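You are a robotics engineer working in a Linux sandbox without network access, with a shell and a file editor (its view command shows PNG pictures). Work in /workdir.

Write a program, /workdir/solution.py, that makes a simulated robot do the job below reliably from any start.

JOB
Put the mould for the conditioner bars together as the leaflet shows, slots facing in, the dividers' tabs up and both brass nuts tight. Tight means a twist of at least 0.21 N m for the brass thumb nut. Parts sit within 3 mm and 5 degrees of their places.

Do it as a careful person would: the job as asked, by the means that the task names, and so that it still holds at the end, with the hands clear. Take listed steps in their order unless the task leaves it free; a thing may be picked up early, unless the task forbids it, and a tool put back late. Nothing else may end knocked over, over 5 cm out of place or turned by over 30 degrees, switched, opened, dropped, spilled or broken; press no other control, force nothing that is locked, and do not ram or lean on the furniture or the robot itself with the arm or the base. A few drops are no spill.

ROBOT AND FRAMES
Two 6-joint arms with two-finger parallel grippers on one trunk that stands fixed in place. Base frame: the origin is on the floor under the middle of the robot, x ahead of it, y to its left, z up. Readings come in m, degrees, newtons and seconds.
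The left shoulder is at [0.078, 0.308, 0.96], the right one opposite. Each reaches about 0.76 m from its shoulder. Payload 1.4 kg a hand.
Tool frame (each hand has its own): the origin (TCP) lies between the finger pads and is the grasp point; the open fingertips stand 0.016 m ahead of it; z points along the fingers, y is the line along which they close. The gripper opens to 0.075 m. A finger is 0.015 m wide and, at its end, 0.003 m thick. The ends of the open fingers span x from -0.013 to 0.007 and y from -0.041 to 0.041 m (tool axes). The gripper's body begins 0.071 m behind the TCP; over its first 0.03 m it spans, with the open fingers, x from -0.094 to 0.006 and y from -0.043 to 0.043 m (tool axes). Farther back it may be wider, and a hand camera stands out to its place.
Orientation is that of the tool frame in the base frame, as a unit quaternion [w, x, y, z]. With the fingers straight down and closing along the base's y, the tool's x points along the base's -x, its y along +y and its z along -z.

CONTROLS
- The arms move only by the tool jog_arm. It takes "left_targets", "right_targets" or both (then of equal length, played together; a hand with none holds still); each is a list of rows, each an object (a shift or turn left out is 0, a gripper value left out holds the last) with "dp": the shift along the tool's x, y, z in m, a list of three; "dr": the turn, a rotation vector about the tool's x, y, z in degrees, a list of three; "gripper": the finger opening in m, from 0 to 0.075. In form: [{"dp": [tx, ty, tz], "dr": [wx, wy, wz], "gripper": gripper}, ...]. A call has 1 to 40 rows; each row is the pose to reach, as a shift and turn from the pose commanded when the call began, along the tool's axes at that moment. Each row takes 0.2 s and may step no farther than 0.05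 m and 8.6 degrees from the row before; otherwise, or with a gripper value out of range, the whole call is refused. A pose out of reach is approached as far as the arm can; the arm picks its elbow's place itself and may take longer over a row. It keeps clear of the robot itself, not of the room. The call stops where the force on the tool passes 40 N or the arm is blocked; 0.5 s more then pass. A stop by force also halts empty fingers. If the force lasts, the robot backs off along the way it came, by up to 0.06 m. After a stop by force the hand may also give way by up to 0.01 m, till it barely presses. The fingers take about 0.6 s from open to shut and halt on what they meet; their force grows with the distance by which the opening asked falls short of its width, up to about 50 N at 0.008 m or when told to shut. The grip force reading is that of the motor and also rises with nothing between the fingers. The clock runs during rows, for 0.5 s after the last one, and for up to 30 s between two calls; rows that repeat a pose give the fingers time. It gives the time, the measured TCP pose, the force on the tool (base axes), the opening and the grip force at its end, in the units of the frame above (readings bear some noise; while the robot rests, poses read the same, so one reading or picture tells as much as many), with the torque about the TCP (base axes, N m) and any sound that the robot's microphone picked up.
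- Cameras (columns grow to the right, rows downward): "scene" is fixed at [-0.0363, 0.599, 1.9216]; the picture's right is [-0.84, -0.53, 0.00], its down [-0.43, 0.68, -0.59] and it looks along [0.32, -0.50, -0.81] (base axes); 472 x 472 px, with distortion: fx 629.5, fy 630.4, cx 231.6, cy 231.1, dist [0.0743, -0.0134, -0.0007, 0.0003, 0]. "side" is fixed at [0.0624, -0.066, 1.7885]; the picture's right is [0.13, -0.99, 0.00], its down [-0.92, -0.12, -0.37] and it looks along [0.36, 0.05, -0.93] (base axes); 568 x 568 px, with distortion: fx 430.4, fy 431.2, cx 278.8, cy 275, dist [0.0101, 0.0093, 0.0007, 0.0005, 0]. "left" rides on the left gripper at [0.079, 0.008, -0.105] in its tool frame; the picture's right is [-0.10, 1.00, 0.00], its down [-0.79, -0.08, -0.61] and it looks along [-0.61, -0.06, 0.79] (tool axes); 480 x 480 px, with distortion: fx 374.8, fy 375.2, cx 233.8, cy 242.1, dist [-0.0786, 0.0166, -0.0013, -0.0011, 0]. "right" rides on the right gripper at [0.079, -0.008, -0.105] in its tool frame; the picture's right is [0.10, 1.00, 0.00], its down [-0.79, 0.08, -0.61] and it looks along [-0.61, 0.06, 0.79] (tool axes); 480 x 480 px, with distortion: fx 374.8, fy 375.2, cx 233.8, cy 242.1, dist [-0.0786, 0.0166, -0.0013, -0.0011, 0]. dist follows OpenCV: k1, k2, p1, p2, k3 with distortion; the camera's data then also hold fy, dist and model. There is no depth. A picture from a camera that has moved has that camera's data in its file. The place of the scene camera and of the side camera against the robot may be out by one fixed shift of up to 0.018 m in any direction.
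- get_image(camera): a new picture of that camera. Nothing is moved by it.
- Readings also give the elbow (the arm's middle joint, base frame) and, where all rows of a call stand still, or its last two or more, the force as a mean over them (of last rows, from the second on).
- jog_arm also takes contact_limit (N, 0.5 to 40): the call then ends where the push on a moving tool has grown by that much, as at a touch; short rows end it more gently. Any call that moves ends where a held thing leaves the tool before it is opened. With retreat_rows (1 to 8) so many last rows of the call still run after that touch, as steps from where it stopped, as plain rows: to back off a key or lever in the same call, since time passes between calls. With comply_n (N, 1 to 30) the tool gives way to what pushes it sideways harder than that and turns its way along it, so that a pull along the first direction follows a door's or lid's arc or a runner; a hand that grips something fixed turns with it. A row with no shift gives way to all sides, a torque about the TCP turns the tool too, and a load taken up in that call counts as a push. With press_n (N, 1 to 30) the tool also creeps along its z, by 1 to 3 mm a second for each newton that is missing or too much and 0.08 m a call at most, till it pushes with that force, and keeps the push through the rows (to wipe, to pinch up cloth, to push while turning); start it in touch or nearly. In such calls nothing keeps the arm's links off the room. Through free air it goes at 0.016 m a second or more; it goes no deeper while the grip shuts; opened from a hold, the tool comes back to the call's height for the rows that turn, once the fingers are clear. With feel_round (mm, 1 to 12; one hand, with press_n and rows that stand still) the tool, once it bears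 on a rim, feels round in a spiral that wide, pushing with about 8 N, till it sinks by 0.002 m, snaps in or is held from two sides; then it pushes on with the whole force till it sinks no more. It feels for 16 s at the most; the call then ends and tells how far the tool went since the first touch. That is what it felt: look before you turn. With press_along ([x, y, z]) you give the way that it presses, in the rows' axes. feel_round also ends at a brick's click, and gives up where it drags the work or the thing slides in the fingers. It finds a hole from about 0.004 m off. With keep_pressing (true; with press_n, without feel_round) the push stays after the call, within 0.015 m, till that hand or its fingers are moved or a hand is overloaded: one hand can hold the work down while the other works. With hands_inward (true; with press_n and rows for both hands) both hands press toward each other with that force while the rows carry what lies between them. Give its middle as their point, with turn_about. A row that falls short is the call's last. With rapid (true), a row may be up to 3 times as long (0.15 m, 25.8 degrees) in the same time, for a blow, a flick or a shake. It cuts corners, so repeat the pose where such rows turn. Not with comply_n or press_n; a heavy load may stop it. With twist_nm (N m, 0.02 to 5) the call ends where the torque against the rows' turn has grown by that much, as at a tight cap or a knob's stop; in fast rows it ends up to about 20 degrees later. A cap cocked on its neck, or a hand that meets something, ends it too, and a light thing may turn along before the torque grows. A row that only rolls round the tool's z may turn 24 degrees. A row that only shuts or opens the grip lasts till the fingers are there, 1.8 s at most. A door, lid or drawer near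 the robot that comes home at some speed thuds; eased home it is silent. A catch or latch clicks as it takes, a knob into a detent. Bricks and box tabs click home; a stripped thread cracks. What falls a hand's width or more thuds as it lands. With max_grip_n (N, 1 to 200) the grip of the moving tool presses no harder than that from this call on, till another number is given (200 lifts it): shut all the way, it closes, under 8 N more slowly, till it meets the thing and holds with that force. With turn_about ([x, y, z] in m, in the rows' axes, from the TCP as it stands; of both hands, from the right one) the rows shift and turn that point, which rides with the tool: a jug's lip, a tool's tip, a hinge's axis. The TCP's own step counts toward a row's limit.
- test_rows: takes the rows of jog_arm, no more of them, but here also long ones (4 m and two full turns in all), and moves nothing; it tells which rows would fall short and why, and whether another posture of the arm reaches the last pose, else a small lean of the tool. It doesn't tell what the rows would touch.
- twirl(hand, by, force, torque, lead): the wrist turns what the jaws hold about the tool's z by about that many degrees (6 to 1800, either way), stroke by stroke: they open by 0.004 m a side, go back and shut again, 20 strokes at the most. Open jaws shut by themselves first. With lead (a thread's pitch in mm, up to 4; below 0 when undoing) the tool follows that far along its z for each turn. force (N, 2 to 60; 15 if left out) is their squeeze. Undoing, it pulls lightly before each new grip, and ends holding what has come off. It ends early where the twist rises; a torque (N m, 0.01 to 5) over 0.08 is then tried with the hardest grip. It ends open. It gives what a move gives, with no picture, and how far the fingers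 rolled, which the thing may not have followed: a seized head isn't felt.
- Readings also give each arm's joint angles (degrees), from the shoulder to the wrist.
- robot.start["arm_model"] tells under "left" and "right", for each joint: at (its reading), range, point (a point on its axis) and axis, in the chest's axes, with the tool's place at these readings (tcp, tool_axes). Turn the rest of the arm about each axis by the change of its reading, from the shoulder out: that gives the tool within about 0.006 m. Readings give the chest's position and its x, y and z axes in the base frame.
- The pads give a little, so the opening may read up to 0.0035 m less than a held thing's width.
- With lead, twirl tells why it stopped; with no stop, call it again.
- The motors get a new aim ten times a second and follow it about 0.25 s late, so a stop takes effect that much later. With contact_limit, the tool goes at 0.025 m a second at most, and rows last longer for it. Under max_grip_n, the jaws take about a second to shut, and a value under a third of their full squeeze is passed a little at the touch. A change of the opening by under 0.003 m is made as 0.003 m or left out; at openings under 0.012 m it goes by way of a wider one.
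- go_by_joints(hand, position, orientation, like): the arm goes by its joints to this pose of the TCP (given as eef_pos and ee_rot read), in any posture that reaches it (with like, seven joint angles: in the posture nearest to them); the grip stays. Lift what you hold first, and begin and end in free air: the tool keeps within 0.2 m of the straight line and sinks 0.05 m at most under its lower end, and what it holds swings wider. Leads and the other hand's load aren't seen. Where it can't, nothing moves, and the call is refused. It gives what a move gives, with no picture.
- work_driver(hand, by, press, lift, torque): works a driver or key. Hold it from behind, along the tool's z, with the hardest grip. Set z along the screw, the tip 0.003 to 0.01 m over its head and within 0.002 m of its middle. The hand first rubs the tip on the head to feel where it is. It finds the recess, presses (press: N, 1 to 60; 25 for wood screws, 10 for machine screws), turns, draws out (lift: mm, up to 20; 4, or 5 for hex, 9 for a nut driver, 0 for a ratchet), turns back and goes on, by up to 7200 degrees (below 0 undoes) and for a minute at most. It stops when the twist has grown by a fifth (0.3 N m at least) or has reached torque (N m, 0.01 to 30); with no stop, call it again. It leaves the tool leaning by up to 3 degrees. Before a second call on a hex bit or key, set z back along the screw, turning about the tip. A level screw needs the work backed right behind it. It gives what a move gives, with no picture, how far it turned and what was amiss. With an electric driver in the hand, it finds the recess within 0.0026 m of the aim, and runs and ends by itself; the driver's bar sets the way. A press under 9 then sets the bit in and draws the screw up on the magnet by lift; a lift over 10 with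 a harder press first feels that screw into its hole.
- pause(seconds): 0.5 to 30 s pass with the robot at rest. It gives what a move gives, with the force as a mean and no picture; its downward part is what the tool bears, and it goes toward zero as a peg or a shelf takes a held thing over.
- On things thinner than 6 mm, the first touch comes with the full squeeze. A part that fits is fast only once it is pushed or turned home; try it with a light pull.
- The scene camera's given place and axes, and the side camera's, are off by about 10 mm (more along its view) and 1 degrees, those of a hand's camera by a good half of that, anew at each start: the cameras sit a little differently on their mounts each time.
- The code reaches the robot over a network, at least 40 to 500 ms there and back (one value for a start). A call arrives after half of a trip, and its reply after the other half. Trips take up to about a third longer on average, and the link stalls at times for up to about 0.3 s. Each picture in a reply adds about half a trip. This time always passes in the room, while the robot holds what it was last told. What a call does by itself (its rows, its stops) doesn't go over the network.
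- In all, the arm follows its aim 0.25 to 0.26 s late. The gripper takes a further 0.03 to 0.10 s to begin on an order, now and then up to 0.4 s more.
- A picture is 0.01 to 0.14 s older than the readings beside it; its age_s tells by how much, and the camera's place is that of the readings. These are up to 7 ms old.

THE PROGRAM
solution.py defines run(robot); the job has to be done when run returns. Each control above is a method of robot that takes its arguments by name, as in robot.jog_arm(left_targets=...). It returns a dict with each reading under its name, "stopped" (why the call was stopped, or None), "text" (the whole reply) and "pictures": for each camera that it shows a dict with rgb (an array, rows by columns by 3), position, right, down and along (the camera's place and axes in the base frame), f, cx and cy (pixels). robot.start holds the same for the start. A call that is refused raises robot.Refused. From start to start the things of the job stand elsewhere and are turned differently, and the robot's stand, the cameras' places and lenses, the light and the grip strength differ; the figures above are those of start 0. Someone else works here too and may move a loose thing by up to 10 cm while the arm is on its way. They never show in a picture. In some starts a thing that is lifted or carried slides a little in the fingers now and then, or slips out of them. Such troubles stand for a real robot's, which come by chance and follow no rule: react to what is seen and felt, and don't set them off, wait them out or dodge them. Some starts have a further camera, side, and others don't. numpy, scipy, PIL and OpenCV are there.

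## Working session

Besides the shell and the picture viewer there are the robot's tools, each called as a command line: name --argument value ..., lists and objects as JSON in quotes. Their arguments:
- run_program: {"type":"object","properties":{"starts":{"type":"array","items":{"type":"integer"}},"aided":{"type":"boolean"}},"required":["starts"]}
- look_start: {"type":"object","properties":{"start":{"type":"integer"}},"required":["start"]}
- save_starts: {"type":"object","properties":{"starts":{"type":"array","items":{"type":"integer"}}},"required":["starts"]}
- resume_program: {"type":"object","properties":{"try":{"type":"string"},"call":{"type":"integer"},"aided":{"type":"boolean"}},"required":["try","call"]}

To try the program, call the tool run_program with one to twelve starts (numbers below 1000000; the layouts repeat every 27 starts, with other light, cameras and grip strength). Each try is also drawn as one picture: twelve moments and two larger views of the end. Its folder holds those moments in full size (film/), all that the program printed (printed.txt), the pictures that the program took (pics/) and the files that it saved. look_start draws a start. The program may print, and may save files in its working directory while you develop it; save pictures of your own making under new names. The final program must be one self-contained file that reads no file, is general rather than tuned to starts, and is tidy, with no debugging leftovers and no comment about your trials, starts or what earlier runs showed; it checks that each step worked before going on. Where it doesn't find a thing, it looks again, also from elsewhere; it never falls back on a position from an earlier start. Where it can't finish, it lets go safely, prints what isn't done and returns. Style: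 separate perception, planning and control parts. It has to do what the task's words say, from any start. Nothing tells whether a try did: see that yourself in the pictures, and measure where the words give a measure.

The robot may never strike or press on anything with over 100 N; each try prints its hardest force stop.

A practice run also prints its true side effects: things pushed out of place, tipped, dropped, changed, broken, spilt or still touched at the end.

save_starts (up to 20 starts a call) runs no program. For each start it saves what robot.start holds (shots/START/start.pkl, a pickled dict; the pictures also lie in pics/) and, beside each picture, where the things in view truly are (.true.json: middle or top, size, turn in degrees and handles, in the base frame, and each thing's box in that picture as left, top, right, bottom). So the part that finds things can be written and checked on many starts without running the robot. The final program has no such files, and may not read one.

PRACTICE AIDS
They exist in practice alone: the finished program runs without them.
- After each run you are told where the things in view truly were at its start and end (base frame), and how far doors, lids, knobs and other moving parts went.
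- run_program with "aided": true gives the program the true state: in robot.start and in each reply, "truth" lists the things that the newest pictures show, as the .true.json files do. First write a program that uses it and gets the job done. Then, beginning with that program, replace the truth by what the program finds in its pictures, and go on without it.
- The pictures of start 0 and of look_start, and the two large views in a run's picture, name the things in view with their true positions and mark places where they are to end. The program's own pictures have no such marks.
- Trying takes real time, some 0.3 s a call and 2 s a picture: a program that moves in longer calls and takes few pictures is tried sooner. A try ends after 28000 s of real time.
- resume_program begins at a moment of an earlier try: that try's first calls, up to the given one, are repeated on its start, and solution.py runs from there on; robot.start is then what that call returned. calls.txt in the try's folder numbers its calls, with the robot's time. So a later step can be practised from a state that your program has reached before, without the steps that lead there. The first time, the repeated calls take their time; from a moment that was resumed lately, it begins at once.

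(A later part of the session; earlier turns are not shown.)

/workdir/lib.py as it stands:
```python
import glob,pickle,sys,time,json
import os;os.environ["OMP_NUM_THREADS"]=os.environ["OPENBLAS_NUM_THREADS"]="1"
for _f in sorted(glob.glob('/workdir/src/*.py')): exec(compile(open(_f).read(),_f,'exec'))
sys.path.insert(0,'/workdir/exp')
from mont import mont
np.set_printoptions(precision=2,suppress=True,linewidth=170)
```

```bash
cd /workdir && cat src/d_estimate.py exp/harness.py
```

```text
# ======================================================================================
# Perception: the joint estimate of arms, cameras and parts
# ======================================================================================

PLAY = np.array([0.16, 0.1, 0.1, 0.1, 0.15, 0.12]) * DEG
JOINT_NOISE = np.array([0.07, 0.1, 0.1, 0.12, 0.12, 0.12]) * DEG
PICTURE_SLOTS = 30


def nominal_eye(hand):
    """A hand camera's designed pose in its tool frame."""
    eye = pose((0.0793, -0.0079, -0.1045), rot(np.array([-30.55, -27.75, 81.12]) * DEG))
    if hand == "left":
        eye = np.diag([1.0, -1, 1, 1]) @ eye @ np.diag([-1.0, 1, 1, 1])
    return eye


def spread(shift, turn):
    """Covariance of a twist from standard deviations in millimetres and degrees."""
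    return np.diag(np.r_[np.broadcast_to(shift, 3) * MM, np.broadcast_to(turn, 3) * DEG] ** 2)


def error_prior(kinematics):
    """Mean and covariance of an arm's joint offsets, its flex and the shift of its stand.

    Together they turn the tool by degrees, but hardly shift it in the middle of its reach.
    """
    joints = np.array([0, 30, 82, 68, 90, 0]) * DEG
    tool, axes, points = kinematics.chain(joints)
    lever = np.cross(axes, tool[:3, 3] - points).T
    mix = np.vstack([np.eye(12), -np.hstack([lever, lever * kinematics.gravity_torque(joints)])])
    mean = np.array([0, -1.5, 0, 0, 0, 0, 0, 0.1, 0.03, 0.3, 0.2, 0]) * DEG
    doubt = np.array([0.9, 1.4, 2, 4.2, 2, 3.3, 1e-3, 0.07, 0.07, 0.3, 0.4, 0.3]) * DEG
    return mix @ mean, mix * doubt ** 2 @ mix.T + np.diag([0] * 12 + [(2.5 * MM) ** 2] * 3)


def lever_matrix(offset):
    """Takes a twist about one point to the same twist about that point plus an offset."""
    return np.block([[np.eye(3), -skew(offset)], [np.zeros((3, 3)), np.eye(3)]])


def both(rotation):
    """Turns a twist."""
    return np.kron(np.eye(2), rotation[:3, :3])


@dataclass(eq=False)
class Body:
    """A part. Its pose is kept in its parent's frame: the room (None), a hand or the base."""
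    shape: Shape
    frame: np.ndarray
    block: slice
    parent: object = None
    in_holder: bool = False
    seat: np.ndarray = None     # its place on the base, once it has been put there
    tight: bool = False


class TrueKinematics(Kinematics):
    """An arm with its errors. Both its readings and its real joints must keep their limits."""

    def __init__(self, hand):
        super().__init__(hand)
        self.nominal = Kinematics(hand)

    def room(self, q):
        return np.minimum(super().room(q), self.nominal.room(self.nominal.solve(self.tool(q))))


class ArmState:
    """What is known of one arm. Its slices point into the estimate's state."""

    def __init__(self, hand, grow):
        self.nominal = Kinematics(hand)         # for joint angles as read
        self.kinematics = TrueKinematics(hand)  # for true joint angles
        self.eye = nominal_eye(hand)
        self.mount = grow(spread(6, 0.7))
        first = grow(*error_prior(self.nominal)[::-1]).start
        self.offsets, self.flex = slice(first, first + 6), slice(first + 6, first + 12)
        self.stand = slice(first + 12, first + 15)
        self.play = grow(np.diag(PLAY / 2) ** 2, PLAY)
        self.noise = grow(np.diag(JOINT_NOISE) ** 2)
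        self.joints, self.lag, self.opening = None, np.zeros(6), 0.075
        self.whites, self.shifts = [], []


class Estimate:
    """An extended Kalman filter over the arms' errors, the camera mounts and the parts.

    A joint's true angle is its reading plus an offset, flex under the arm's weight, play
    that trails its last motion, and a rest that changes as it moves. Each of the latest
    pictures keeps its own copy of that rest. An arm's stand may be shifted, too.
    """

    def __init__(self):
        self.values, self.covariance = np.zeros(0), np.zeros((0, 0))
        self.bodies, self.spare_blocks, self.taken = [], [], 0
        self.arms = {hand: ArmState(hand, self._grow) for hand in HANDS}
        self.slots = [self._grow(np.zeros((6, 6))) for _ in range(PICTURE_SLOTS)]
        self._correct(0 * self.values)

    def _grow(self, covariance, mean=0.0):
        start, size = len(self.values), len(covariance)
        self.values = np.r_[self.values, mean + np.zeros(size)]
        self.covariance = np.pad(self.covariance, (0, size))
        self.covariance[start:, start:] = covariance
        return slice(start, start + size)

    def _restate(self, block, jacobian, added):
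        """Makes a block a linear function of the state, plus noise."""
        rows = jacobian @ self.covariance
        self.covariance[block], self.covariance[:, block] = rows, rows.T
        self.covariance[block, block] = rows @ jacobian.T + added

    def _select(self, block, matrix=np.eye(6)):
        out = np.zeros((6, len(self.values)))
        out[:, block] = matrix
        return out

    # ---- arms and cameras

    def note_joints(self, hand, joints):
        """Follows an arm to new readings of its joints."""
        arm = self.arms[hand]
        if arm.joints is not None:
            change = joints - arm.joints
            arm.lag = np.clip(arm.lag - np.where(abs(change) > 0.1 * DEG, change, 0) / PLAY, -1, 1)
            kept = np.exp(-abs(change) / (3 * DEG) - length(change) / (30 * DEG))
            self.values[arm.noise] *= kept
            self._restate(arm.noise, self._select(arm.noise, np.diag(kept)),
                          np.diag((1 - kept ** 2) * JOINT_NOISE ** 2))
        arm.joints = joints

    def joint_errors(self, hand, joints, lag, noise):
        arm, values = self.arms[hand], self.values
        return (values[arm.offsets] + values[arm.flex] * arm.kinematics.gravity_torque(joints)
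                + values[arm.play] * lag + values[noise])

    def _tool(self, hand, picture=None, about=None):
        """A tool's true pose, now or at a picture, and its twist's Jacobian about a point."""
        arm = self.arms[hand]
        joints, lag, noise = ((picture.joints, picture.lag, picture.slot)
                              if picture and picture.hand == hand else (arm.joints, arm.lag, arm.noise))
        tool, axes, points = arm.kinematics.chain(joints + self.joint_errors(hand, joints, lag, noise))
        if about is None:
            return tool, None
        screws = np.vstack([np.cross(axes, about - points).T, axes.T])
        jacobian = self._select(arm.offsets, screws) + self._select(noise, screws)
        jacobian[:, arm.flex] = screws * arm.kinematics.gravity_torque(joints)
        jacobian[:, arm.play] = screws * lag
        jacobian[:3, arm.stand] = np.eye(3)
        return tool, jacobian

    def tool(self, hand):
        return self._tool(hand)[0]

    def camera(self, picture):
        return self._tool(picture.hand, picture)[0] @ self.arms[picture.hand].eye

    def add_picture(self, hand, shot):
        """Makes a Picture of a camera's reply.

        Its place gives the joints afresh, but for a fixed shift against the arm's readings.
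        """
        arm = self.arms[hand]
        given = pose(shot["position"], np.column_stack([shot["right"], shot["down"], shot["along"]]))
        tool = given @ inverse(nominal_eye(hand))
        arm.shifts.append(arm.nominal.tool(arm.joints)[:3, 3] - tool[:3, 3])
        joints = arm.nominal.solve(shifted(tool, np.median(arm.shifts, 0)))
        if abs(joints - arm.joints).max() < 3 * DEG:
            self.note_joints(hand, joints)
        slot = self.slots[self.taken % PICTURE_SLOTS]
        self.taken += 1
        self.values[slot] = self.values[arm.noise]
        self._restate(slot, self._select(arm.noise), 0.1 * np.diag(JOINT_NOISE) ** 2)
        if len(arm.whites) < 12:
            arm.whites.append(white_samples(shot["rgb"]))
        whites = np.vstack(arm.whites + [[(0.04, -0.1)]])
        picture = Picture(shot, hand, arm.joints, arm.lag, arm.opening, slot, np.median(whites, 0))
        if length(self.tool(other(hand))[:3, 3] - self.tool(hand)[:3, 3]) < 0.3:
            picture.other_hand = self.hand_shapes(other(hand))
        return picture

    def hand_shapes(self, hand):
        """A hand's pieces with their poses in the room."""
        arm, tool = self.arms[hand], self.tool(hand)
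        return [(shape, tool @ frame) for shape, frame in hand_pieces(arm.eye, arm.opening)]

    # ---- parts

    def _parent(self, parent, picture=None, about=None):
        if parent is None:
            return pose(), np.zeros((6, len(self.values)))
        if parent in HANDS:
            return self._tool(parent, picture, about)
        return self.where(parent), None if about is None else self._jacobian(parent, picture, about)

    def where(self, body, picture=None):
        """A part's pose in the room."""
        return self._parent(body.parent, picture)[0] @ body.frame

    def _jacobian(self, body, picture, about):
        parent, jacobian = self._parent(body.parent, picture, about)
        own = lever_matrix(about - (parent @ body.frame)[:3, 3]) @ both(parent)
        return jacobian + self._select(body.block, own)

    def add_body(self, shape, frame, covariance):
        block = self.spare_blocks.pop() if self.spare_blocks else self._grow(covariance)
        body = Body(shape, frame, block)
        self.bodies.append(body)
        self.assume(body, None, frame, covariance)
        return body

    def forget(self, body):
        self.bodies.remove(body)
        self.spare_blocks.append(body.block)

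    def assume(self, body, parent, frame, covariance):
        """Starts afresh with a part's pose in a parent's frame."""
        body.parent, body.frame = parent, frame
        self._restate(body.block, np.zeros((6, len(self.values))), covariance)

    def reparent(self, body, parent):
        """Lets a part ride with another parent from now on."""
        world = self.where(body)
        frame, jacobian = self._parent(parent, None, world[:3, 3])
        relative = both(frame).T @ (self._jacobian(body, None, world[:3, 3]) - jacobian)
        self._restate(body.block, relative, 0)
        body.parent, body.frame = parent, inverse(frame) @ world

    def loosen(self, body, covariance):
        """Allows for a part having moved, along its parent's axes."""
        self.covariance[body.block, body.block] += covariance

    def _correct(self, change):
        self.values += change
        for arm in self.arms.values():
            arm.eye = twisted(arm.eye, change[arm.mount])
            arm.kinematics.origin = arm.nominal.origin + self.values[arm.stand]
            arm.kinematics.limits = arm.nominal.limits + self.values[arm.offsets]
        for body in self.bodies:
            body.frame = twisted(body.frame, change[body.block])

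    def snapshot(self):
        """What restore needs to take back the measurements accepted from now on."""
        return (self.values.copy(), self.covariance.copy(), [arm.eye for arm in self.arms.values()],
                [(body, body.frame) for body in self.bodies])

    def restore(self, snapshot):
        self.values, self.covariance = snapshot[0].copy(), snapshot[1].copy()
        for arm, eye in zip(self.arms.values(), snapshot[2]):
            arm.eye = eye
        for body, frame in snapshot[3]:
            body.frame = frame
        self._correct(0 * self.values)

    # ---- measurements

    def gripper(self, picture):
        """The fingers and the palm, with their poses in a picture's camera frame."""
        eye = self.arms[picture.hand].eye
        return [(shape, inverse(eye) @ frame) for shape, frame in hand_pieces(eye, picture.opening)[:3]]

    def scenery(self, picture, without=None):
        """The gripper and the parts, with their poses in a picture's camera frame."""
        to_camera = inverse(self.camera(picture))
        placed = self.gripper(picture) + [(shape, to_camera @ frame) for shape, frame in picture.other_hand]
        for body in self.bodies:
            frame = to_camera @ self.where(body, picture)
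            placed += [(body.shape, frame)] * (body is not without) + [(HOLDER, frame)] * body.in_holder
        return placed

    def relative(self, picture, body):
        """A part's pose in a picture's camera frame, and the Jacobian of its twist there.

        In place of a part, None stands for the camera's own tool.
        """
        arm = self.arms[picture.hand]
        tool = self._tool(picture.hand, picture)[0]
        camera = tool @ arm.eye
        world = self.where(body, picture) if body else tool
        point = world[:3, 3]
        jacobian = -self._select(arm.mount, lever_matrix(point - camera[:3, 3]) @ both(tool))
        if body:
            jacobian += (self._jacobian(body, picture, point)
                         - self._tool(picture.hand, picture, point)[1])
        return inverse(camera) @ world, both(camera).T @ jacobian

    def _prior(self, jacobian):
        return jacobian @ self.covariance @ jacobian.T + spread(0.15, 0.1)

    def fit(self, picture, body, attempts=1):
        """Fits a part to a picture, without changing the estimate."""
        frame, jacobian = self.relative(picture, body)
        return fit_shape(picture, body.shape, frame, self._prior(jacobian),
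                         self.scenery(picture, body), attempts)

    def fit_fingers(self, picture):
        frame, jacobian = self.relative(picture, None)
        return fit_outline(picture, "dark", lambda at: trace_fingers(picture, at), frame,
                           self._prior(jacobian))

    def accept(self, picture, body, fit):
        """Takes a fit into the estimate."""
        frame, jacobian = self.relative(picture, body)
        prior = self._prior(jacobian)
        gain = self.covariance @ jacobian.T @ np.linalg.inv(prior)
        target = twisted(frame, jacobian @ gain @ twist_between(frame, fit.frame))
        self._correct(gain @ twist_between(frame, fit.frame))
        self._correct(gain @ twist_between(self.relative(picture, body)[0], target))
        posterior = np.linalg.solve(np.eye(6) + prior @ fit.information, prior)
        self.covariance -= gain @ (prior - posterior) @ gain.T
        self.covariance = (self.covariance + self.covariance.T) / 2
import pickle,time as _time,io as _io,os as _os,functools as _ft,traceback as _tb
np.set_printoptions(precision=2,suppress=True,linewidth=200)
_LOG=[None];_ROBOT=[None]
def log(*a):
    print('[%d]'%_ROBOT[0].n,*a,file=_LOG[0],flush=True)
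class Logged:
    def __init__(s,r,n=0): s.r=r;s.start=r.start;s.Refused=r.Refused;s.n=n;s.t=_time.time();s.spent=0;s.truth=r.start.get('truth');s.time=0
    def __getattr__(s,name):
        def f(**k):
            t=_time.time();o=getattr(s.r,name)(**k);s.spent+=_time.time()-t;s.n+=1;s.time=o.get('time_s',s.time)
            if o.get('truth'): s.truth=o['truth']
            if name!='get_image':
                extra=[l for l in o['text'].split('\n') if not l.startswith(('time_s','left','right','chest'))]
                if o.get('stopped') or name in('twirl','work_driver'): log('   REPLY',name,k if name!='jog_arm' else '',' | '.join(l for l in o['text'].split('\n') if not l.startswith(('chest','left_el','right_el',{'left':'right','right':'left'}[k.get('hand') or ('left' if 'left_targets' in k else 'right')]))))
                elif extra[1:] or extra and 'stops so far' not in extra[0]: log('   REPLY',name,extra)
            return o
        return f
class _P(pickle.Pickler):
    def __init__(s,f):
        super().__init__(f);s.ids={id(v):k for k,v in globals().items() if isinstance(v,Shape) or (isinstance(v,type) and v.__module__==Shape.__module__)}
        s.ids.update({id(g):'g%s %d'%(s.ids[id(sh)],i) for sh,gs in GRASPS.items() for i,g in enumerate(gs)})
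    def persistent_id(s,o):
        if isinstance(o,Logged): return 'robot'
        return s.ids.get(id(o))
class _U(pickle.Unpickler):
    def persistent_load(s,k):
        if k=='robot': return _ROBOT[0]
        if k[0]=='g' and ' ' in k: return GRASPS[globals()[k[1:].split()[0]]][int(k.split()[1])]
        return globals()[k]
def checkpoint(state,what=''):
    with open('ck%d.pkl'%_ROBOT[0].n,'wb') as f:_P(f).dump(state)
    log('CHECKPOINT',what)
def restore_checkpoint(path):
    _ROBOT[0].n=int(path.split('ck')[-1].split('.')[0]);return _U(open(path,'rb')).load()
_NAMES={'mould base':BASE,'slotted side':SIDE,'end wall':WALL,'pink divider':DIVIDER,'clamp bar':BAR,'brass thumb nut':NUT}
def truth_error(E,b):
    T=_ROBOT[0].truth
    if not T: return ''
    T=T['things'] if isinstance(T,dict) else T
    F=E.where(b);c=carry(F,b.shape.centre[None])[0];ts=[t for t in T if _NAMES.get(t['name']) is b.shape]
    if not ts: return ''
    t=min(ts,key=lambda t:length(c-t['centre']))
    return 'est-true %s yaw %.1f tilt %.0f/%d'%(((c-t['centre'])/MM).round(1),wrap(heading(F)-(t['yaw']+(90 if b.shape in(WALL,DIVIDER,BAR) else 0))*DEG,np.pi)/DEG,np.arccos(F[2,2].clip(-1,1))/DEG,t['tilt'])
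def tw(t): return '%s %s'%((t[:3]/MM).round(1),(t[3:]/DEG).round(1))
def fs(f): return 'None' if f is None else 'n%3d e%.2f col%.2f con%.2f s%.1f'%(f.count,f.edges,f.colour,f.contrast,f.surprise)
def after(cls,name):
    def deco(g):
        old=getattr(cls,name)
        def new(*a,**k):
            return g(old,*a,**k)
        setattr(cls,name,new)
    return deco
def overlay(E,pic,scale=2):
    im=(255*(pic.rgb[...,::-1]/255)**.75).astype('u1');im=cv2.resize(im,None,fx=scale,fy=scale,interpolation=cv2.INTER_CUBIC);placed=E.scenery(pic)
    for i,(s,f) in enumerate(placed):
        if length(f[:3,3])>.4: continue
        for u in trace(pic,s,f,placed[:i]+placed[i+1:],most=500).pixels: cv2.circle(im,tuple(np.rint(((u+.5)*scale-.5)*16).astype(int)),11,(0,255,0),-1,cv2.LINE_AA,4)
    return im
_PENDING=[]
def flush_overlay():
    while _PENDING:
        E,pic,n=_PENDING.pop();_os.makedirs('ov',exist_ok=True)
        with open('ov/%03d.pkl'%n,'wb') as f:_P(f).dump((dict(f=pic.focal[0],fy=pic.focal[1],cx=pic.centre[0],cy=pic.centre[1],dist=pic.distortion,rgb=pic.rgb.astype('u1')),[(s.name,FINGERS.index(s) if s in FINGERS else 0,f) for s,f in E.scenery(pic)]))
@after(Arm,'picture')
def _(old,arm):
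    flush_overlay();p=old(arm);_PENDING.append((arm.estimate,p,_ROBOT[0].n));return p
@after(Arm,'send')
def _(old,arm,*a,**k):
    flush_overlay();return old(arm,*a,**k)
@after(Arm,'follow')
def _(old,arm,path,*a,**k):
    q0=arm.joints;r=old(arm,path,*a,**k);h=arm.hand
    log('   follow',h[0],'d',((path[-1]-q0)/DEG).round(2),'miss',((arm.joints-path[-1])/DEG).round(2),tw(twist_between(arm.kinematics.tool(path[-1]),arm.tool)),'F',arm.reply[h+'_contact_force'],'w',arm.state.opening);return r
_RAW=[]
@after(Arm,'learn')
def _(old,arm,command,drive,moved):
    _RAW.append((arm.hand,command,drive,moved,arm.reading,arm.load and (arm.load.shape.name,arm.load.frame),arm.lead.copy(),_ROBOT[0].n));old(arm,command,drive,moved)
@after(Arm,'set_grip')
def _(old,arm,o,**k):
    t=arm.tool;old(arm,o,**k);log('  grip',o,'->',arm.state.opening,arm.reply[arm.hand+'_grip_force'],'moved',tw(twist_between(t,arm.tool)))
@after(Arm,'settle')
def _(old,arm,aim,w,*a,**k):
    m=aim()[1];r=old(arm,aim,w,*a,**k);log('  settle',tw(m),'->',tw(aim()[1]),'%.1f'%r);return r
@after(Cell,'sight')
def _(old,cell,pic,b,*a,**k):
    E=cell.estimate;f0=E.relative(pic,b)[0];fits=[];fit=E.fit
    E.fit=lambda *a,**k:(fits.append(fit(*a,**k)),fits[-1])[1]
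    try:r=old(cell,pic,b,*a,**k)
    finally: del E.fit
    log('  sight',b.shape.name,r,' | '.join(map(fs,fits)),'shift',tw(both(E.camera(pic))@twist_between(f0,E.relative(pic,b)[0])),truth_error(E,b));return r
def hs(h): return '%s c%s tilt %.0f lean %.0f open %.0f at %s'%(h.hand,(h.grasp.contact/MM).round(),np.arccos(-h.tool[2,2])/DEG,h.lean/DEG,h.opening/MM,(h.frame[:3,3]/MM).round())
def stock(cell):
    for b in cell.estimate.bodies:
        F=cell.estimate.where(b)
        if b.shape is not HOLDER: log('  STOCK',b.shape.name,(cell.centre(b)/MM).round(),'yaw %.0f tilt %.0f'%(heading(F)/DEG,np.arccos(F[2,2].clip(-1,1))/DEG),'seated' if b.seat is not None else '',truth_error(cell.estimate,b))
def traced(cls,name,say=lambda *a,**k:'',done=None):
    @after(cls,name)
    def _(old,*a,**k):
        log(name.upper(),'t=%.0f'%_ROBOT[0].time,say(*a,**k))
        try: r=old(*a,**k)
        except Trouble as t:
            if not hasattr(t,'told'): t.told=1;log('TROUBLE in',name,t)
            raise
        if done: done(r,*a,**k)
        return r
def _ck(job,*a): checkpoint(job,'');return ''
traced(Job,'take',_ck);traced(Job,'leave',_ck);traced(Job,'site_base',_ck,lambda r,job:(log('SITED',(place_of(job.cell.base.frame)/(MM,MM,DEG)).round()),checkpoint(job)))
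traced(Cell,'survey',done=lambda r,c:stock(c));traced(Cell,'search',lambda c,s:s.name,lambda r,c,s:stock(c));traced(Cell,'come_clear',lambda c,a:a.hand);traced(Cell,'look_round',lambda c,p,n:(p/MM).round())
traced(Handling,'pick',lambda s,b,h:b.shape.name+' '+hs(h));traced(Handling,'put_down',lambda s,a,h,**k:hs(h));traced(Handling,'hand_over',lambda s,a,g,t:hs(g)+' -> '+hs(t))
traced(Handling,'drag',lambda s,h,stud,d:'%s stud %d by %s from %s'%(hs(h),stud,(d/MM).round(),(place_of(s.cell.base.frame)/(MM,MM,DEG)).round()),lambda r,s,*a:log('DRAGGED',(place_of(s.cell.base.frame)/(MM,MM,DEG)).round()))
traced(Insertion,'push_home',lambda s,*a:s.body.shape.name+' '+hs(s.hold)+' seat %s'%(s.seat[:2,3]/MM).round());traced(Insertion,'descend',done=lambda r,s,*a,**k:log('DESCENDED',r,tw(s.miss())))
traced(Insertion,'let_go')
traced(Screwing,'tighten',lambda s:(_ck(_JOB[0]),s.arm.hand,len(s.sweep(s.arm))*4),lambda r,s:log('TIGHTENED z %.1f'%(s.height/MM)))
_JOB=[None]
@after(Job,'run')
def _(old,job): _JOB[0]=job;old(job);stock(job.cell);checkpoint(job,'end')
@after(Arm,'twist')
def _(old,arm):
    r=old(arm);log('  TWIST %.3f lag %.2f fr %.2f'%(r,arm.kinematics.sign*(arm.command-arm.reading)[5]/DEG,arm.lead[5,1]/DEG),arm.reply[arm.hand+'_moment'],'grip',arm.reply[arm.hand+'_grip_force'],arm.state.opening,'t=%.0f'%_ROBOT[0].time);return r
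_print=print
def print(*a,file=None,**k):
    if file: _print(*a,file=file,**k)
    else:
        log('PRINT',*a)
        if not str(a[0]).startswith('Trying'): _print(*a)
def harness(main):
    def run(robot):
        _LOG[0]=open('log.txt','w');_ROBOT[0]=Logged(robot)
        try: main(_ROBOT[0])
        except Exception: log(_tb.format_exc());print(_tb.format_exc()[-400:])
        finally: flush_overlay();pickle.dump(_RAW,open('raw.pkl','wb'));r=_ROBOT[0];print('calls',r.n,'sim %.0f real %.0f robot %.0f'%(r.time,_time.time()-r.t,r.spent))
    return run
def resumed(path,site=False):
    def main(robot):
        job=restore_checkpoint(path);Cell.survey=lambda c:None
        if not site: Job.site_base=lambda j:None
        job.run()
    return main
```

```bash
cd /workdir && cat src/e_detect.py mock.py top.py t30.py
```

```text
# ======================================================================================
# Perception: finding parts anywhere on the table
# ======================================================================================

class Grid:
    """A raster over the table; rows run along x and columns along y."""

    def __init__(self, cell, low=(0.18, -0.80), high=(0.88, 0.66)):
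        self.cell, self.low = cell, np.array(low)
        self.shape = tuple(np.ceil((np.array(high) - low) / cell).astype(int))
        self.points = np.stack(np.indices(self.shape), -1) * cell + self.low

    def index(self, points):
        """Row and column of the cell that each point lies over."""
        cells = np.rint((points[..., :2] - self.low) / self.cell).astype(int)
        return cells[..., 0].clip(0, self.shape[0] - 1), cells[..., 1].clip(0, self.shape[1] - 1)

    def fill(self, image, corners, value):
        """Paints the convex outline of points into a raster."""
        cells = np.rint((corners[:, 1::-1] - self.low[::-1]) / self.cell * 16).astype(np.int32)
        cv2.fillConvexPoly(image, cv2.convexHull(cells), value, cv2.LINE_8, 4)


MAP = Grid(2.5 * MM)
FLIP_X, FLIP_Z = turns(0, np.pi), turns(2, np.pi)
UPRIGHT, ON_BACK, ON_FACE = np.eye(3), turns(0, np.pi / 2), turns(0, -np.pi / 2)

# The ways in which each shape can rest on a level surface, in groups that look alike from afar.
RESTS = {
    BASE: [[UPRIGHT]],
    SIDE: [[UPRIGHT, FLIP_Z], [ON_BACK, FLIP_Z @ ON_BACK, ON_FACE, FLIP_Z @ ON_FACE]],
    WALL: [[UPRIGHT], [ON_BACK, FLIP_Z @ ON_BACK]],
    DIVIDER: [[UPRIGHT], [ON_BACK], [FLIP_Z @ ON_BACK]],
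    BAR: [[UPRIGHT, FLIP_X, ON_BACK, ON_FACE]],
    NUT: [[UPRIGHT, FLIP_X] + [turns(2, yaw * DEG) @ turns(1, tilt * DEG)
                               for tilt in (53, 90) for yaw in range(0, 360, 30)]],
}


def resting(shape, rotation, centre, level):
    """The pose of a shape, turned so, with its middle over a point and its foot on a level."""
    return pose(np.r_[centre[:2] - (rotation @ shape.centre)[:2],
                      level - (shape.corners @ rotation[2]).min()], rotation)


def plan_view(picture, camera, layers, z):
    """A picture's layers as they fall on a level plane over the table."""
    coarse = MAP.points[::4, ::4]
    points = carry(inverse(camera), np.dstack([coarse, np.full(coarse.shape[:2], z)]))
    pixels = picture.project(points).astype(np.float32)
    pixels = cv2.warpAffine(pixels, np.diag([4.0, 4.0, 1])[:2], MAP.shape[::-1],
                            borderValue=(-1e4, -1e4))
    return cv2.remap(layers, pixels, None, cv2.INTER_LINEAR)


class Evidence:
    """For each spot over the table, the share of pictures that show a material there.

    Parts that are known already explain their own colour, and hide what lies behind them.
    """

    def __init__(self, estimate, pictures, material, likely=1.0):
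        self.views, self.levels, self.likely = [], {}, likely
        for picture in pictures:
            colour = picture.materials[material]
            known = estimate.scenery(picture)[3:]
            explained = silhouette(picture, [k for k in known if k[0].material == material], 2)
            clear = ~silhouette(picture, estimate.gripper(picture), 6) & ~explained
            clear &= ~silhouette(picture, known) | (colour > 0.5)
            self.views.append((picture, estimate.camera(picture),
                               np.dstack([colour * clear, clear]).astype(np.float32)))

    def sums(self, z):
        return sum(plan_view(*view, z) for view in self.views)

    def at(self, z):
        key = round(z / (4 * MM))
        if key not in self.levels:
            sums = self.sums(key * 4 * MM)
            self.levels[key] = self.likely * sums[..., 0] / (sums[..., 1] + 0.3)
        return self.levels[key]


def footprint_kernel(shape, rotation, height):
    """Weights that favour a shape's section at a height over its foot, and not its surround."""
    half = int((shape.radius + 16 * MM) / MAP.cell)
    fine = (np.stack(np.indices((4 * half + 2,) * 2), -1) - 2 * half - 0.5) * MAP.cell / 2
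    points = carry(inverse(resting(shape, rotation, np.zeros(2), 0)),
                   np.dstack([fine, np.full(fine.shape[:2], height)]))
    inside = np.minimum.reduce([solid.depth(points) for solid in shape.solids
                                if solid.material == shape.material]) < 0.5 * MM
    if shape is BASE:
        inside &= shape.depth(points + 3 * MM * Z) > 0
    inside = cv2.resize(inside.astype(np.float32), (2 * half + 1,) * 2, interpolation=cv2.INTER_AREA)
    grown = [cv2.dilate(inside, np.ones((k, k), np.uint8)) > 0.1 for k in (3, 9)]
    surround = grown[1] & ~grown[0]
    return (inside / inside.sum() - 0.6 * surround / surround.sum()).astype(np.float32)


def candidates(evidence, shape, rotation, level, count):
    """The best matches of a resting shape as (score, middle, yaw)."""
    tall = np.ptp(shape.corners @ rotation[2])
    heights = ([(SLAB_TOP - 1) * MM] if shape is BASE else [0.7 * tall] if tall < 0.025
               else [0.028, 0.016, 0.042])
    layers = [evidence.at(level + height) for height in heights]
    rows, columns = np.nonzero(np.min(layers, 0) > 0.25)
    if not len(rows):
        return []
    kernel = footprint_kernel(shape, rotation, heights[0])
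    half = len(kernel) // 2
    window = np.s_[max(rows.min() - half, 0):rows.max() + half,
                   max(columns.min() - half, 0):columns.max() + half]
    layer = np.mean(layers, 0)[window]
    yaws = [0] if shape is NUT else np.arange(0, 180, 3 if shape.radius > 0.1 else 6)
    spins = [cv2.getRotationMatrix2D((half, half), float(yaw), 1) for yaw in yaws]
    scores = [cv2.filter2D(layer, -1, cv2.warpAffine(kernel, spin, kernel.shape),
                           borderType=cv2.BORDER_CONSTANT) for spin in spins]
    best, found = np.max(scores, 0), []
    for _ in range(count):
        row, column = np.unravel_index(best.argmax(), best.shape)
        found.append((best[row, column], MAP.points[window][row, column],
                      yaws[np.argmax([s[row, column] for s in scores])] * DEG))
        cv2.circle(best, (int(column), int(row)), 9, -1.0, -1)
    return found


class Finder:
    """Finds parts in sets of pictures and enters them in the estimate."""

    def __init__(self, estimate):
        self.estimate = estimate
        self.boards = np.zeros(MAP.shape, bool)
        self.likely = np.ones(MAP.shape, np.float32)

    def map_boards(self, pictures):
        """Notes where the wooden boards lie; parts are looked for on and around them."""
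        sums = Evidence(self.estimate, pictures, "board").sums(BOARD_Z)
        wood = (sums[..., 0] > 0.5 * sums[..., 1]) & (sums[..., 1] > 0.5)
        wood = cv2.morphologyEx(wood.astype(np.uint8), cv2.MORPH_OPEN, np.ones((7, 7), np.uint8))
        count, labels = cv2.connectedComponents(cv2.dilate(wood, np.ones((13, 13), np.uint8)))
        boards = np.zeros(MAP.shape, np.uint8)
        for label in range(1, count):
            points = MAP.points[(labels == label) & (wood > 0)].astype(np.float32)
            if len(points) * MAP.cell ** 2 > 0.012:
                MAP.fill(boards, cv2.boxPoints(cv2.minAreaRect(points)), 1)
        self.boards = boards > 0
        if boards.any():
            MAP.fill(boards, MAP.points[self.boards], 1)
            distance = cv2.distanceTransform(1 - boards, cv2.DIST_L2, 3) * MAP.cell
            self.likely = above(-distance, -0.17, 0.05).astype(np.float32)

    def support(self, shape, rotation, centre):
        """The level that a shape's middle rests over, and whether it may straddle an edge."""
        points = carry(resting(shape, rotation, centre, 0), shape.skin)
        share = self.boards[MAP.index(points)].mean()
        return TABLE_Z + (BOARD_Z - TABLE_Z) * above(share, 0.45, 0.25), 0.01 < share < 0.99

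    def best_views(self, body, pictures, count):
        """The pictures that show the most of a part."""
        def size(picture):
            frame = self.estimate.relative(picture, body)[0]
            points = carry(frame, body.shape.skin[::len(body.shape.skin) // 60])
            points = points[picture.shows(picture.project(points))]
            clear = cast(self.estimate.scenery(picture, body), unit(points))[0] > length(points)
            return (1 / length(points[clear])).sum()

        sizes = np.array([size(picture) for picture in pictures])
        return [pictures[k] for k in np.argsort(-sizes)[:count] if sizes[k] > 0.2 * sizes.max()]

    def confirm(self, body, pictures):
        """Takes a part's convincing fits into the estimate; gives the mean merit of all fits."""
        merits, weights = [0.0], [5.0]
        for picture in pictures:
            fit = self.estimate.fit(picture, body, attempts=2 if body.shape.radius > 0.1 else 1)
            if convincing(fit):
                self.estimate.accept(picture, body, fit)
            if fit:
                merits.append(max(merit(fit), 0))
                weights.append(np.sqrt(fit.count) * 4)
        return np.average(merits, weights=weights)

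    def best_pose(self, body, guesses, pictures):
        """Tries (pose, covariance) guesses for a part; gives the best one's merit and its guess."""
        saved = self.estimate.snapshot()
        merits = np.zeros(len(guesses))
        alive = range(len(guesses))
        for views, survivors in ((1, 6), (4, 1))[len(guesses) <= 6:]:
            self.estimate.assume(body, None, *guesses[alive[0]])
            chosen = self.best_views(body, pictures, views)
            for k in alive:
                self.estimate.assume(body, None, *guesses[k])
                merits[k] = self.confirm(body, chosen) - 0.01 * (k > 0)
                self.estimate.restore(saved)
            alive = sorted(alive, key=lambda k: -merits[k])[:survivors]
        return merits[alive[0]], guesses[alive[0]]

    def guesses(self, shape, rotations, centre, yaw):
        """Poses, with their covariances, for a shape that rests about there."""
        out = []
        for rotation in rotations:
            rotation = turns(2, yaw) @ rotation
            level, straddles = self.support(shape, rotation, centre)
            if shape is BASE:
                level, covariance = TABLE_Z, spread((25, 25, 0.3), (0.05, 0.05, 4))
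            elif shape is NUT:
                lying = abs(rotation[2, 2]) < 0.9
                lean = 9 if straddles else 4 if lying else 2
                covariance = spread((4, 4, 3 if straddles else 1.5), (lean, lean, 14))
            else:
                lean = 8 if shape is BAR else 4
                covariance = spread((4, 4, 3), (lean, lean, 4)) if straddles else spread((4, 4, 1), (1, 1, 4))
                covariance[:3, :3] += np.outer(rotation[:, 0], rotation[:, 0]) * (0.1 * shape.radius) ** 2
            out.append((resting(shape, rotation, centre, level), covariance))
        return out

    def find(self, shape, pictures, wanted=1, least=0.33):
        """Enters instances of a shape that the estimate doesn't hold yet, and gives them."""
        found = []
        level = TABLE_Z if shape is BASE else BOARD_Z - 2 * MM
        for bar, groups in ((0.5, RESTS[shape][:1]), (least, RESTS[shape])):
            while len(found) < wanted:
                evidence = Evidence(self.estimate, pictures, shape.material, self.likely)
                options = [(rotations, centre, yaw) for rotations in groups
                           for score, centre, yaw in candidates(evidence, shape, rotations[0], level, 4)
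                           if score > 0.1]
                body = self.best_option(shape, options, pictures, bar)
                if body is None:
                    break
                found.append(body)
        return found

    def best_option(self, shape, options, pictures, least):
        """Enters the best of some (rotations, middle, yaw) at which a shape may rest."""
        body = self.estimate.add_body(shape, pose(), spread(1, 1))
        best_merit, best = least, None
        for rotations, centre, yaw in options:
            body.in_holder = shape is DIVIDER and rotations[0] is UPRIGHT
            quality, guess = self.best_pose(body, self.guesses(shape, rotations, centre, yaw), pictures)
            if quality > best_merit:
                best_merit, best = quality, (guess, body.in_holder)
            if best_merit > 0.5:
                break
        if best is None:
            self.estimate.forget(body)
            return None
        self.estimate.assume(body, None, *best[0])
        body.in_holder = best[1]
        self.confirm(body, self.best_views(body, pictures, 5))
        return body

    def refine(self, body, pictures):
        """Takes in a part's clearest fits first, since each narrows the search for the next."""
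        waiting = list(pictures)
        for least in (0.8, 0.72, 0.6):
            for picture in list(waiting):
                fit = self.estimate.fit(picture, body, attempts=5)
                if convincing(fit) and fit.edges > least:
                    self.estimate.accept(picture, body, fit)
                    waiting.remove(picture)
        return [picture for picture in pictures if picture not in waiting]

    def find_base(self, pictures):
        """Finds the base in its clearest picture; the other pictures then set both arms right."""
        def area(picture):
            return Evidence(self.estimate, [picture], BASE.material).sums(BOARD_Z)[..., 0].sum()

        def score(picture):
            evidence = Evidence(self.estimate, [picture], BASE.material)
            return max([0] + [match[0] for match in candidates(evidence, BASE, UPRIGHT, TABLE_Z, 1)])

        for first in sorted(sorted(pictures, key=area)[-10:], key=score, reverse=True)[:5]:
            saved = self.estimate.snapshot()
            for base in self.find(BASE, [first], least=0.42):
                views = self.best_views(base, [p for p in pictures if p is not first], 14)
                used = self.refine(base, views)
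                if all(sum(p.hand == hand for p in used) > sum(p.hand == hand for p in views) / 2
                       for hand in HANDS):
                    return base
                self.estimate.restore(saved)
                self.estimate.forget(base)
        return None

    def find_again(self, base, pictures):
        """Finds the base after it has moved, with all that stands on it; tells whether it did."""
        estimate = self.estimate
        mould = [body for body in estimate.bodies if base in (body, body.parent)]
        estimate.bodies = [body for body in estimate.bodies if body not in mould]
        twins = self.find(BASE, pictures, least=0.2)
        estimate.bodies += mould
        for twin in twins:
            estimate.forget(twin)
            turn = wrap(heading(twin.frame) - heading(base.frame), np.pi) + heading(base.frame)
            estimate.assume(base, None, pose(np.r_[twin.frame[:2, 3], TABLE_Z], turns(2, turn)),
                            spread((4, 4, 0.3), (0.05, 0.05, 2)))
            return len(self.refine(base, pictures)) > 1
        return False
# dry run without physics or pictures: the estimate is the truth. usage: mock.py <ckpt or 008-start> ...
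from sv import *
import lib,types
G=vars(lib);exec(compile(open('/workdir/exp/harness.py').read(),'harness','exec'),G);globals().update({k:v for k,v in G.items() if k not in('__name__','print')})
class Mock:
    class Refused(Exception): pass
    def __init__(s,q):
        s.q=q;s.c={h:q[h].copy() for h in HANDS};s.w=dict(left=.075,right=.075);s.t=0;s.K={h:Kinematics(h) for h in HANDS};s.width=0;s.job=None;s.fast=False;s.hits={};s.start=s.reply()
    def reply(s):
        o=dict(stopped=None,text='time_s',time_s=s.t)
        for h in HANDS:o.update({h+'_joint angles':np.insert(s.q[h]/DEG,2,0),h+'_eef_pos':s.K[h].tool(s.q[h])[:3,3],h+'_grip_width':s.w[h],h+'_moment':[0,0,0],h+'_contact_force':[0,0,0],h+'_grip_force':0})
        return o
    def pause(s,seconds): s.t+=seconds;return s.reply()
    def go_by_joints(s,hand,position,orientation,like): s.c[hand]=np.delete(like,2)*DEG;s.t+=1;return s.reply()
    def jog_arm(s,**k):
        h='left' if 'left_targets' in k else 'right';K=s.K[h];T0=K.tool(s.c[h]);last=T0;arm=s.job.cell.arms[h];rows=k[h+'_targets'];assert 0<len(rows)<=40
        for r in rows:
            T=T0@pose(r['dp'],rot(np.array(r['dr'])*DEG));d=twist_between(last,T);assert length(d[:3])<.05 and length(d[3:])<8.6*DEG and 0<=r['gripper']<=.075;last=T
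            c=K.solve(T)
            if K.room(c)<-9*DEG: log('MOCK out of reach',c/DEG)
            s.c[h]=c;e=c-s.q[h]-arm.offset(c);f=arm.lead[:,1]*0+FRICTION
            q=s.q[h]+np.sign(e)*(abs(e)-f).clip(0);s.t+=.2
            if s.contact is not None:
                # forces are taken up by what is touched
                q=s.q[h]+np.sign(e-s.contact)*(abs(e-s.contact)-f).clip(0)
            if not(s.fast and K.tool(q)[2,3]>K.tool(s.q[h])[2,3]+1e-3): s.q[h]=q
            s.w[h]=r['gripper'] if r['gripper']>0 else s.w[h] if arm.load else s.width
            s.check(h,arm)
        s.t+=.8;return s.reply()
    contact=None
    def check(s,h,arm):
        cell=s.job.cell;E=cell.estimate;st=arm.state;T=arm.kinematics.tool(s.q[h]+E.joint_errors(h,s.q[h],st.lag,st.noise))
        P=carry(T,hand_points(st.eye,s.w[h],True));L=carry(T@arm.load.frame,thin_out(arm.load.shape.points,.008)) if arm.load else P[:0]
        def hit(n,d):
            if d<-2.5*MM and d<s.hits.get((n,_ROBOT[0].n),0)-1e-3: s.hits[n,_ROBOT[0].n]=d;log('MOCK HIT',n,'%.1f'%(d/MM))
        for nm,Q in(('hand',P),('load',L)):
            if not len(Q): continue
            hit(nm+'/ground',(Q[:,2]-np.where(cell.finder.boards[MAP.index(Q)],BOARD_Z,TABLE_Z)).min()+1*MM)
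            for sh,F in cell.placed(arm.load or s.target,other(h)):
                l=carry(inverse(F),Q);l=l[length(l-sh.centre)<sh.radius]
                if len(l) and not(nm=='load' and sh is BASE and arm.load.shape in(BAR,NUT)):hit(nm+'/'+sh.name,sh.depth(l).min()+(1*MM if nm=='load' else 0))
    target=None
def patch(M):
    Arm.picture=lambda a:a.hand
    Cell.sight=lambda c,p,b,d=None:True
    Finder.refine=lambda f,b,p:p
    Cell.search=lambda c,s:(_ for _ in()).throw(Trouble('mock search'))
    Cell.survey=lambda c:None
    @after(Handling,'close_in')
    def _(old,s,arm,b,hold,f):
        M[0].width=hold.grasp.width-.5*MM;M[0].target=b if hold.lean or b.shape is BASE else None;return old(s,arm,b,hold,f)
    @after(Arm,'follow')
    def _(old,arm,path,*a,force=0*Z,**k):
        m=M[0];m.fast=force[2]>0
        if k.get('max_grip_n'):m.width=.027
        if force.any():m.contact=arm.offset(arm.reading,force)-arm.offset(arm.reading)
        try:return old(arm,path,*a,force=0*Z,**k) if not m.__setattr__('contact',None) else 0
        finally:m.fast=False
    n=[0]
    def twist(a): n[0]+=1;return .35*(n[0]%14==0)
    Arm.twist=twist
    @after(Screwing,'look')
    def _(old,s):
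        if n[0]%14==0 and n[0] and s.height<7*MM:s.nut.frame=s.nut.seat
        return True
    G['checkpoint']=lambda *a:None
def job_from(src,M):
    if src.isdigit():
        f=f'v/job{src}.pkl'
        if not os.path.exists(f):
            m=Mock({h:polar_posture(Kinematics(h),*PARKING) for h in HANDS});_ROBOT[0]=Logged(m);job=Job(_ROBOT[0]);c=job.cell
            E,P=load(int(src),c.estimate);c.base=c.finder.find_base(P);c.finder.map_boards(P);c.take_stock(P)
            for a in c.arms.values():a.read(m.start)
            with open(f,'wb') as o:G['_P'](o).dump(job)
        src=f
    _ROBOT[0]=Logged(types.SimpleNamespace(start={},Refused=Mock.Refused));job=G['_U'](open(src,'rb')).load()
    M[0]=m=Mock({h:a.reading.copy() for h,a in job.cell.arms.items()});m.job=job;_ROBOT[0].r=m
    for h,a in job.cell.arms.items():m.c[h]=a.command.copy();m.w[h]=a.state.opening
    return job
if __name__=='__main__':
    M=[None];os.makedirs('v/mock',exist_ok=True);_LOG[0]=open('/dev/null','w')
    for src in sys.argv[1:]: job_from(src,M)
    patch(M)
    for src in sys.argv[1:]:
        name=src.split('start')[-1].split('/')[0];_LOG[0]=open(f'v/mock/{name}.txt','w');job=job_from(src,M);t=time.time();stock(job.cell)
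        try:job.run()
        except Exception: import traceback;_print(traceback.format_exc()[-700:])
        txt=open(f'v/mock/{name}.txt').read()
        _print(name,'sim %.0f cpu %.0f'%(M[0].t,time.time()-t),{k:txt.count('] '+k+' ') for k in('DRAG','PICK','PUT_DOWN','HAND_OVER','TROUBLE','MOCK')},flush=True)
# top view of a job checkpoint (+ base places from a log). usage: top.py ckpt[:log] ...
from mock import *;from mock import _LOG
import re
def top(job,places=(),name='',k=420):
    c=job.cell;xs=np.arange(.86,.2,-1/k);ys=np.arange(.58,-.72,-1/k);P=np.stack(np.meshgrid(xs,ys,indexing='ij'),-1);i=MAP.index(P)
    im=np.full(P.shape[:2]+(3,),170,'u1');im[c.table[i]]=245;im[c.finder.boards[i]]=(170,210,235);im[P[...,0]>c.backdrop[i[1]]]=120
    px=lambda P:np.rint(np.c_[(.58-P[:,1])*k,(.86-P[:,0])*k]*16).astype(np.int32)
    for sp,F in c.placed():
        col=(0,0,255) if F[2,2]<.9 else dict(pink=(200,80,255),green=(0,160,0),brass=(0,170,200),brown=(20,60,120)).get(sp.material,(60,60,60))
        cv2.polylines(im,[cv2.convexHull(px(carry(F,sp.corners)))],True,col,1,cv2.LINE_AA,4)
    for j,p in enumerate(places):
        F=on_table(p*(MM,MM,DEG));cv2.polylines(im,[cv2.convexHull(px(carry(F,BASE.corners)))],True,(255,0,0) if j==len(places)-1 else (255,200,170),1,cv2.LINE_AA,4)
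    for y in(.3,-.3):
        for r in(.46,.66):cv2.circle(im,tuple(px(np.array([[.06,y]]))[0]),int(r*k*16),(0,160,0),1,cv2.LINE_AA,4)
    cv2.putText(im,name,(3,20),0,.7,(0,0,255),2);return im
if __name__=='__main__':
    ims=[];_LOG[0]=open('/dev/null','w')
    for src in sys.argv[1:]:
        name=src.split('start')[-1].split('/')[0];f=f'v/mock/{name}.txt'
        pl=[np.array(m.split(),float) for m in re.findall(r'DRAGGED \[(.*?)\]',open(f).read())] if os.path.exists(f) else []
        ims.append(top(job_from(src,[0]),pl,name))
    mont(ims,'v/a.png',3)
from mock import *;from mock import _LOG
_LOG[0]=open('/dev/null','w')
K=Kinematics('right')
print('sweep deg by radius (rows) and pitch')
P=[0,5,10,15,20,25,30,40,-5,-10,-20]
print('    ',P)
for r in np.arange(.42,.66,.02):
    ax=pose((.06+r,-.3,.74+.09))
    print('%.2f'%r,[len(stroke(K,ax,grasp_family([(0,0,14)],Y,[-Z],[p],[8],27)[0].tool))*4 for p in P])
def why(job,b):
    c=job.cell;F=c.estimate.where(b);obs=c.obstacles(b);arms=c.estimate.arms
    H=taking_holds(arms,None,b.shape,F,GRASPS[b.shape]);out=[]
    for p,s in zip(*np.nonzero(np.isfinite(H.costs))):
        h=H.hold(p,s);st=arms[h.hand];pts=hand_points(st.eye,h.opening)
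        cl=[obs.clearance(h.tool[None],q,3)[0]/MM for q in (np.vstack([carry(f,sh.skin) for sh,f in hand_pieces(st.eye,h.opening)[i:j]]) for i,j in((0,2),(2,3),(3,4),(4,5)))]
        out.append((min(cl),hs(h),np.round(cl,1),st.kinematics.room(st.kinematics.solve(h.tool))/DEG))
    print(b.shape.name,c.centre(b),len(out))
    for o in sorted(out,key=lambda o:-o[0])[:4]:print('   ',*o[1:])
for s,sh,test in(('10',WALL,lambda p:True),('3',NUT,lambda p:p[0]>.7),('17',NUT,lambda p:True),('8',NUT,lambda p:p[0]<.4),('13',SIDE,lambda p:p[0]>.58)):
    job=job_from(s,[0]);print('start',s,[arm_str(job.estimate,h) for h in HANDS][sh is WALL])
    for b in list(job.estimate.bodies):
        if sh is NUT and b.shape in(SIDE,BAR):job.estimate.forget(b)
    for b in job.cell.bodies(sh):
        if test(job.cell.centre(b)):why(job,b)
```

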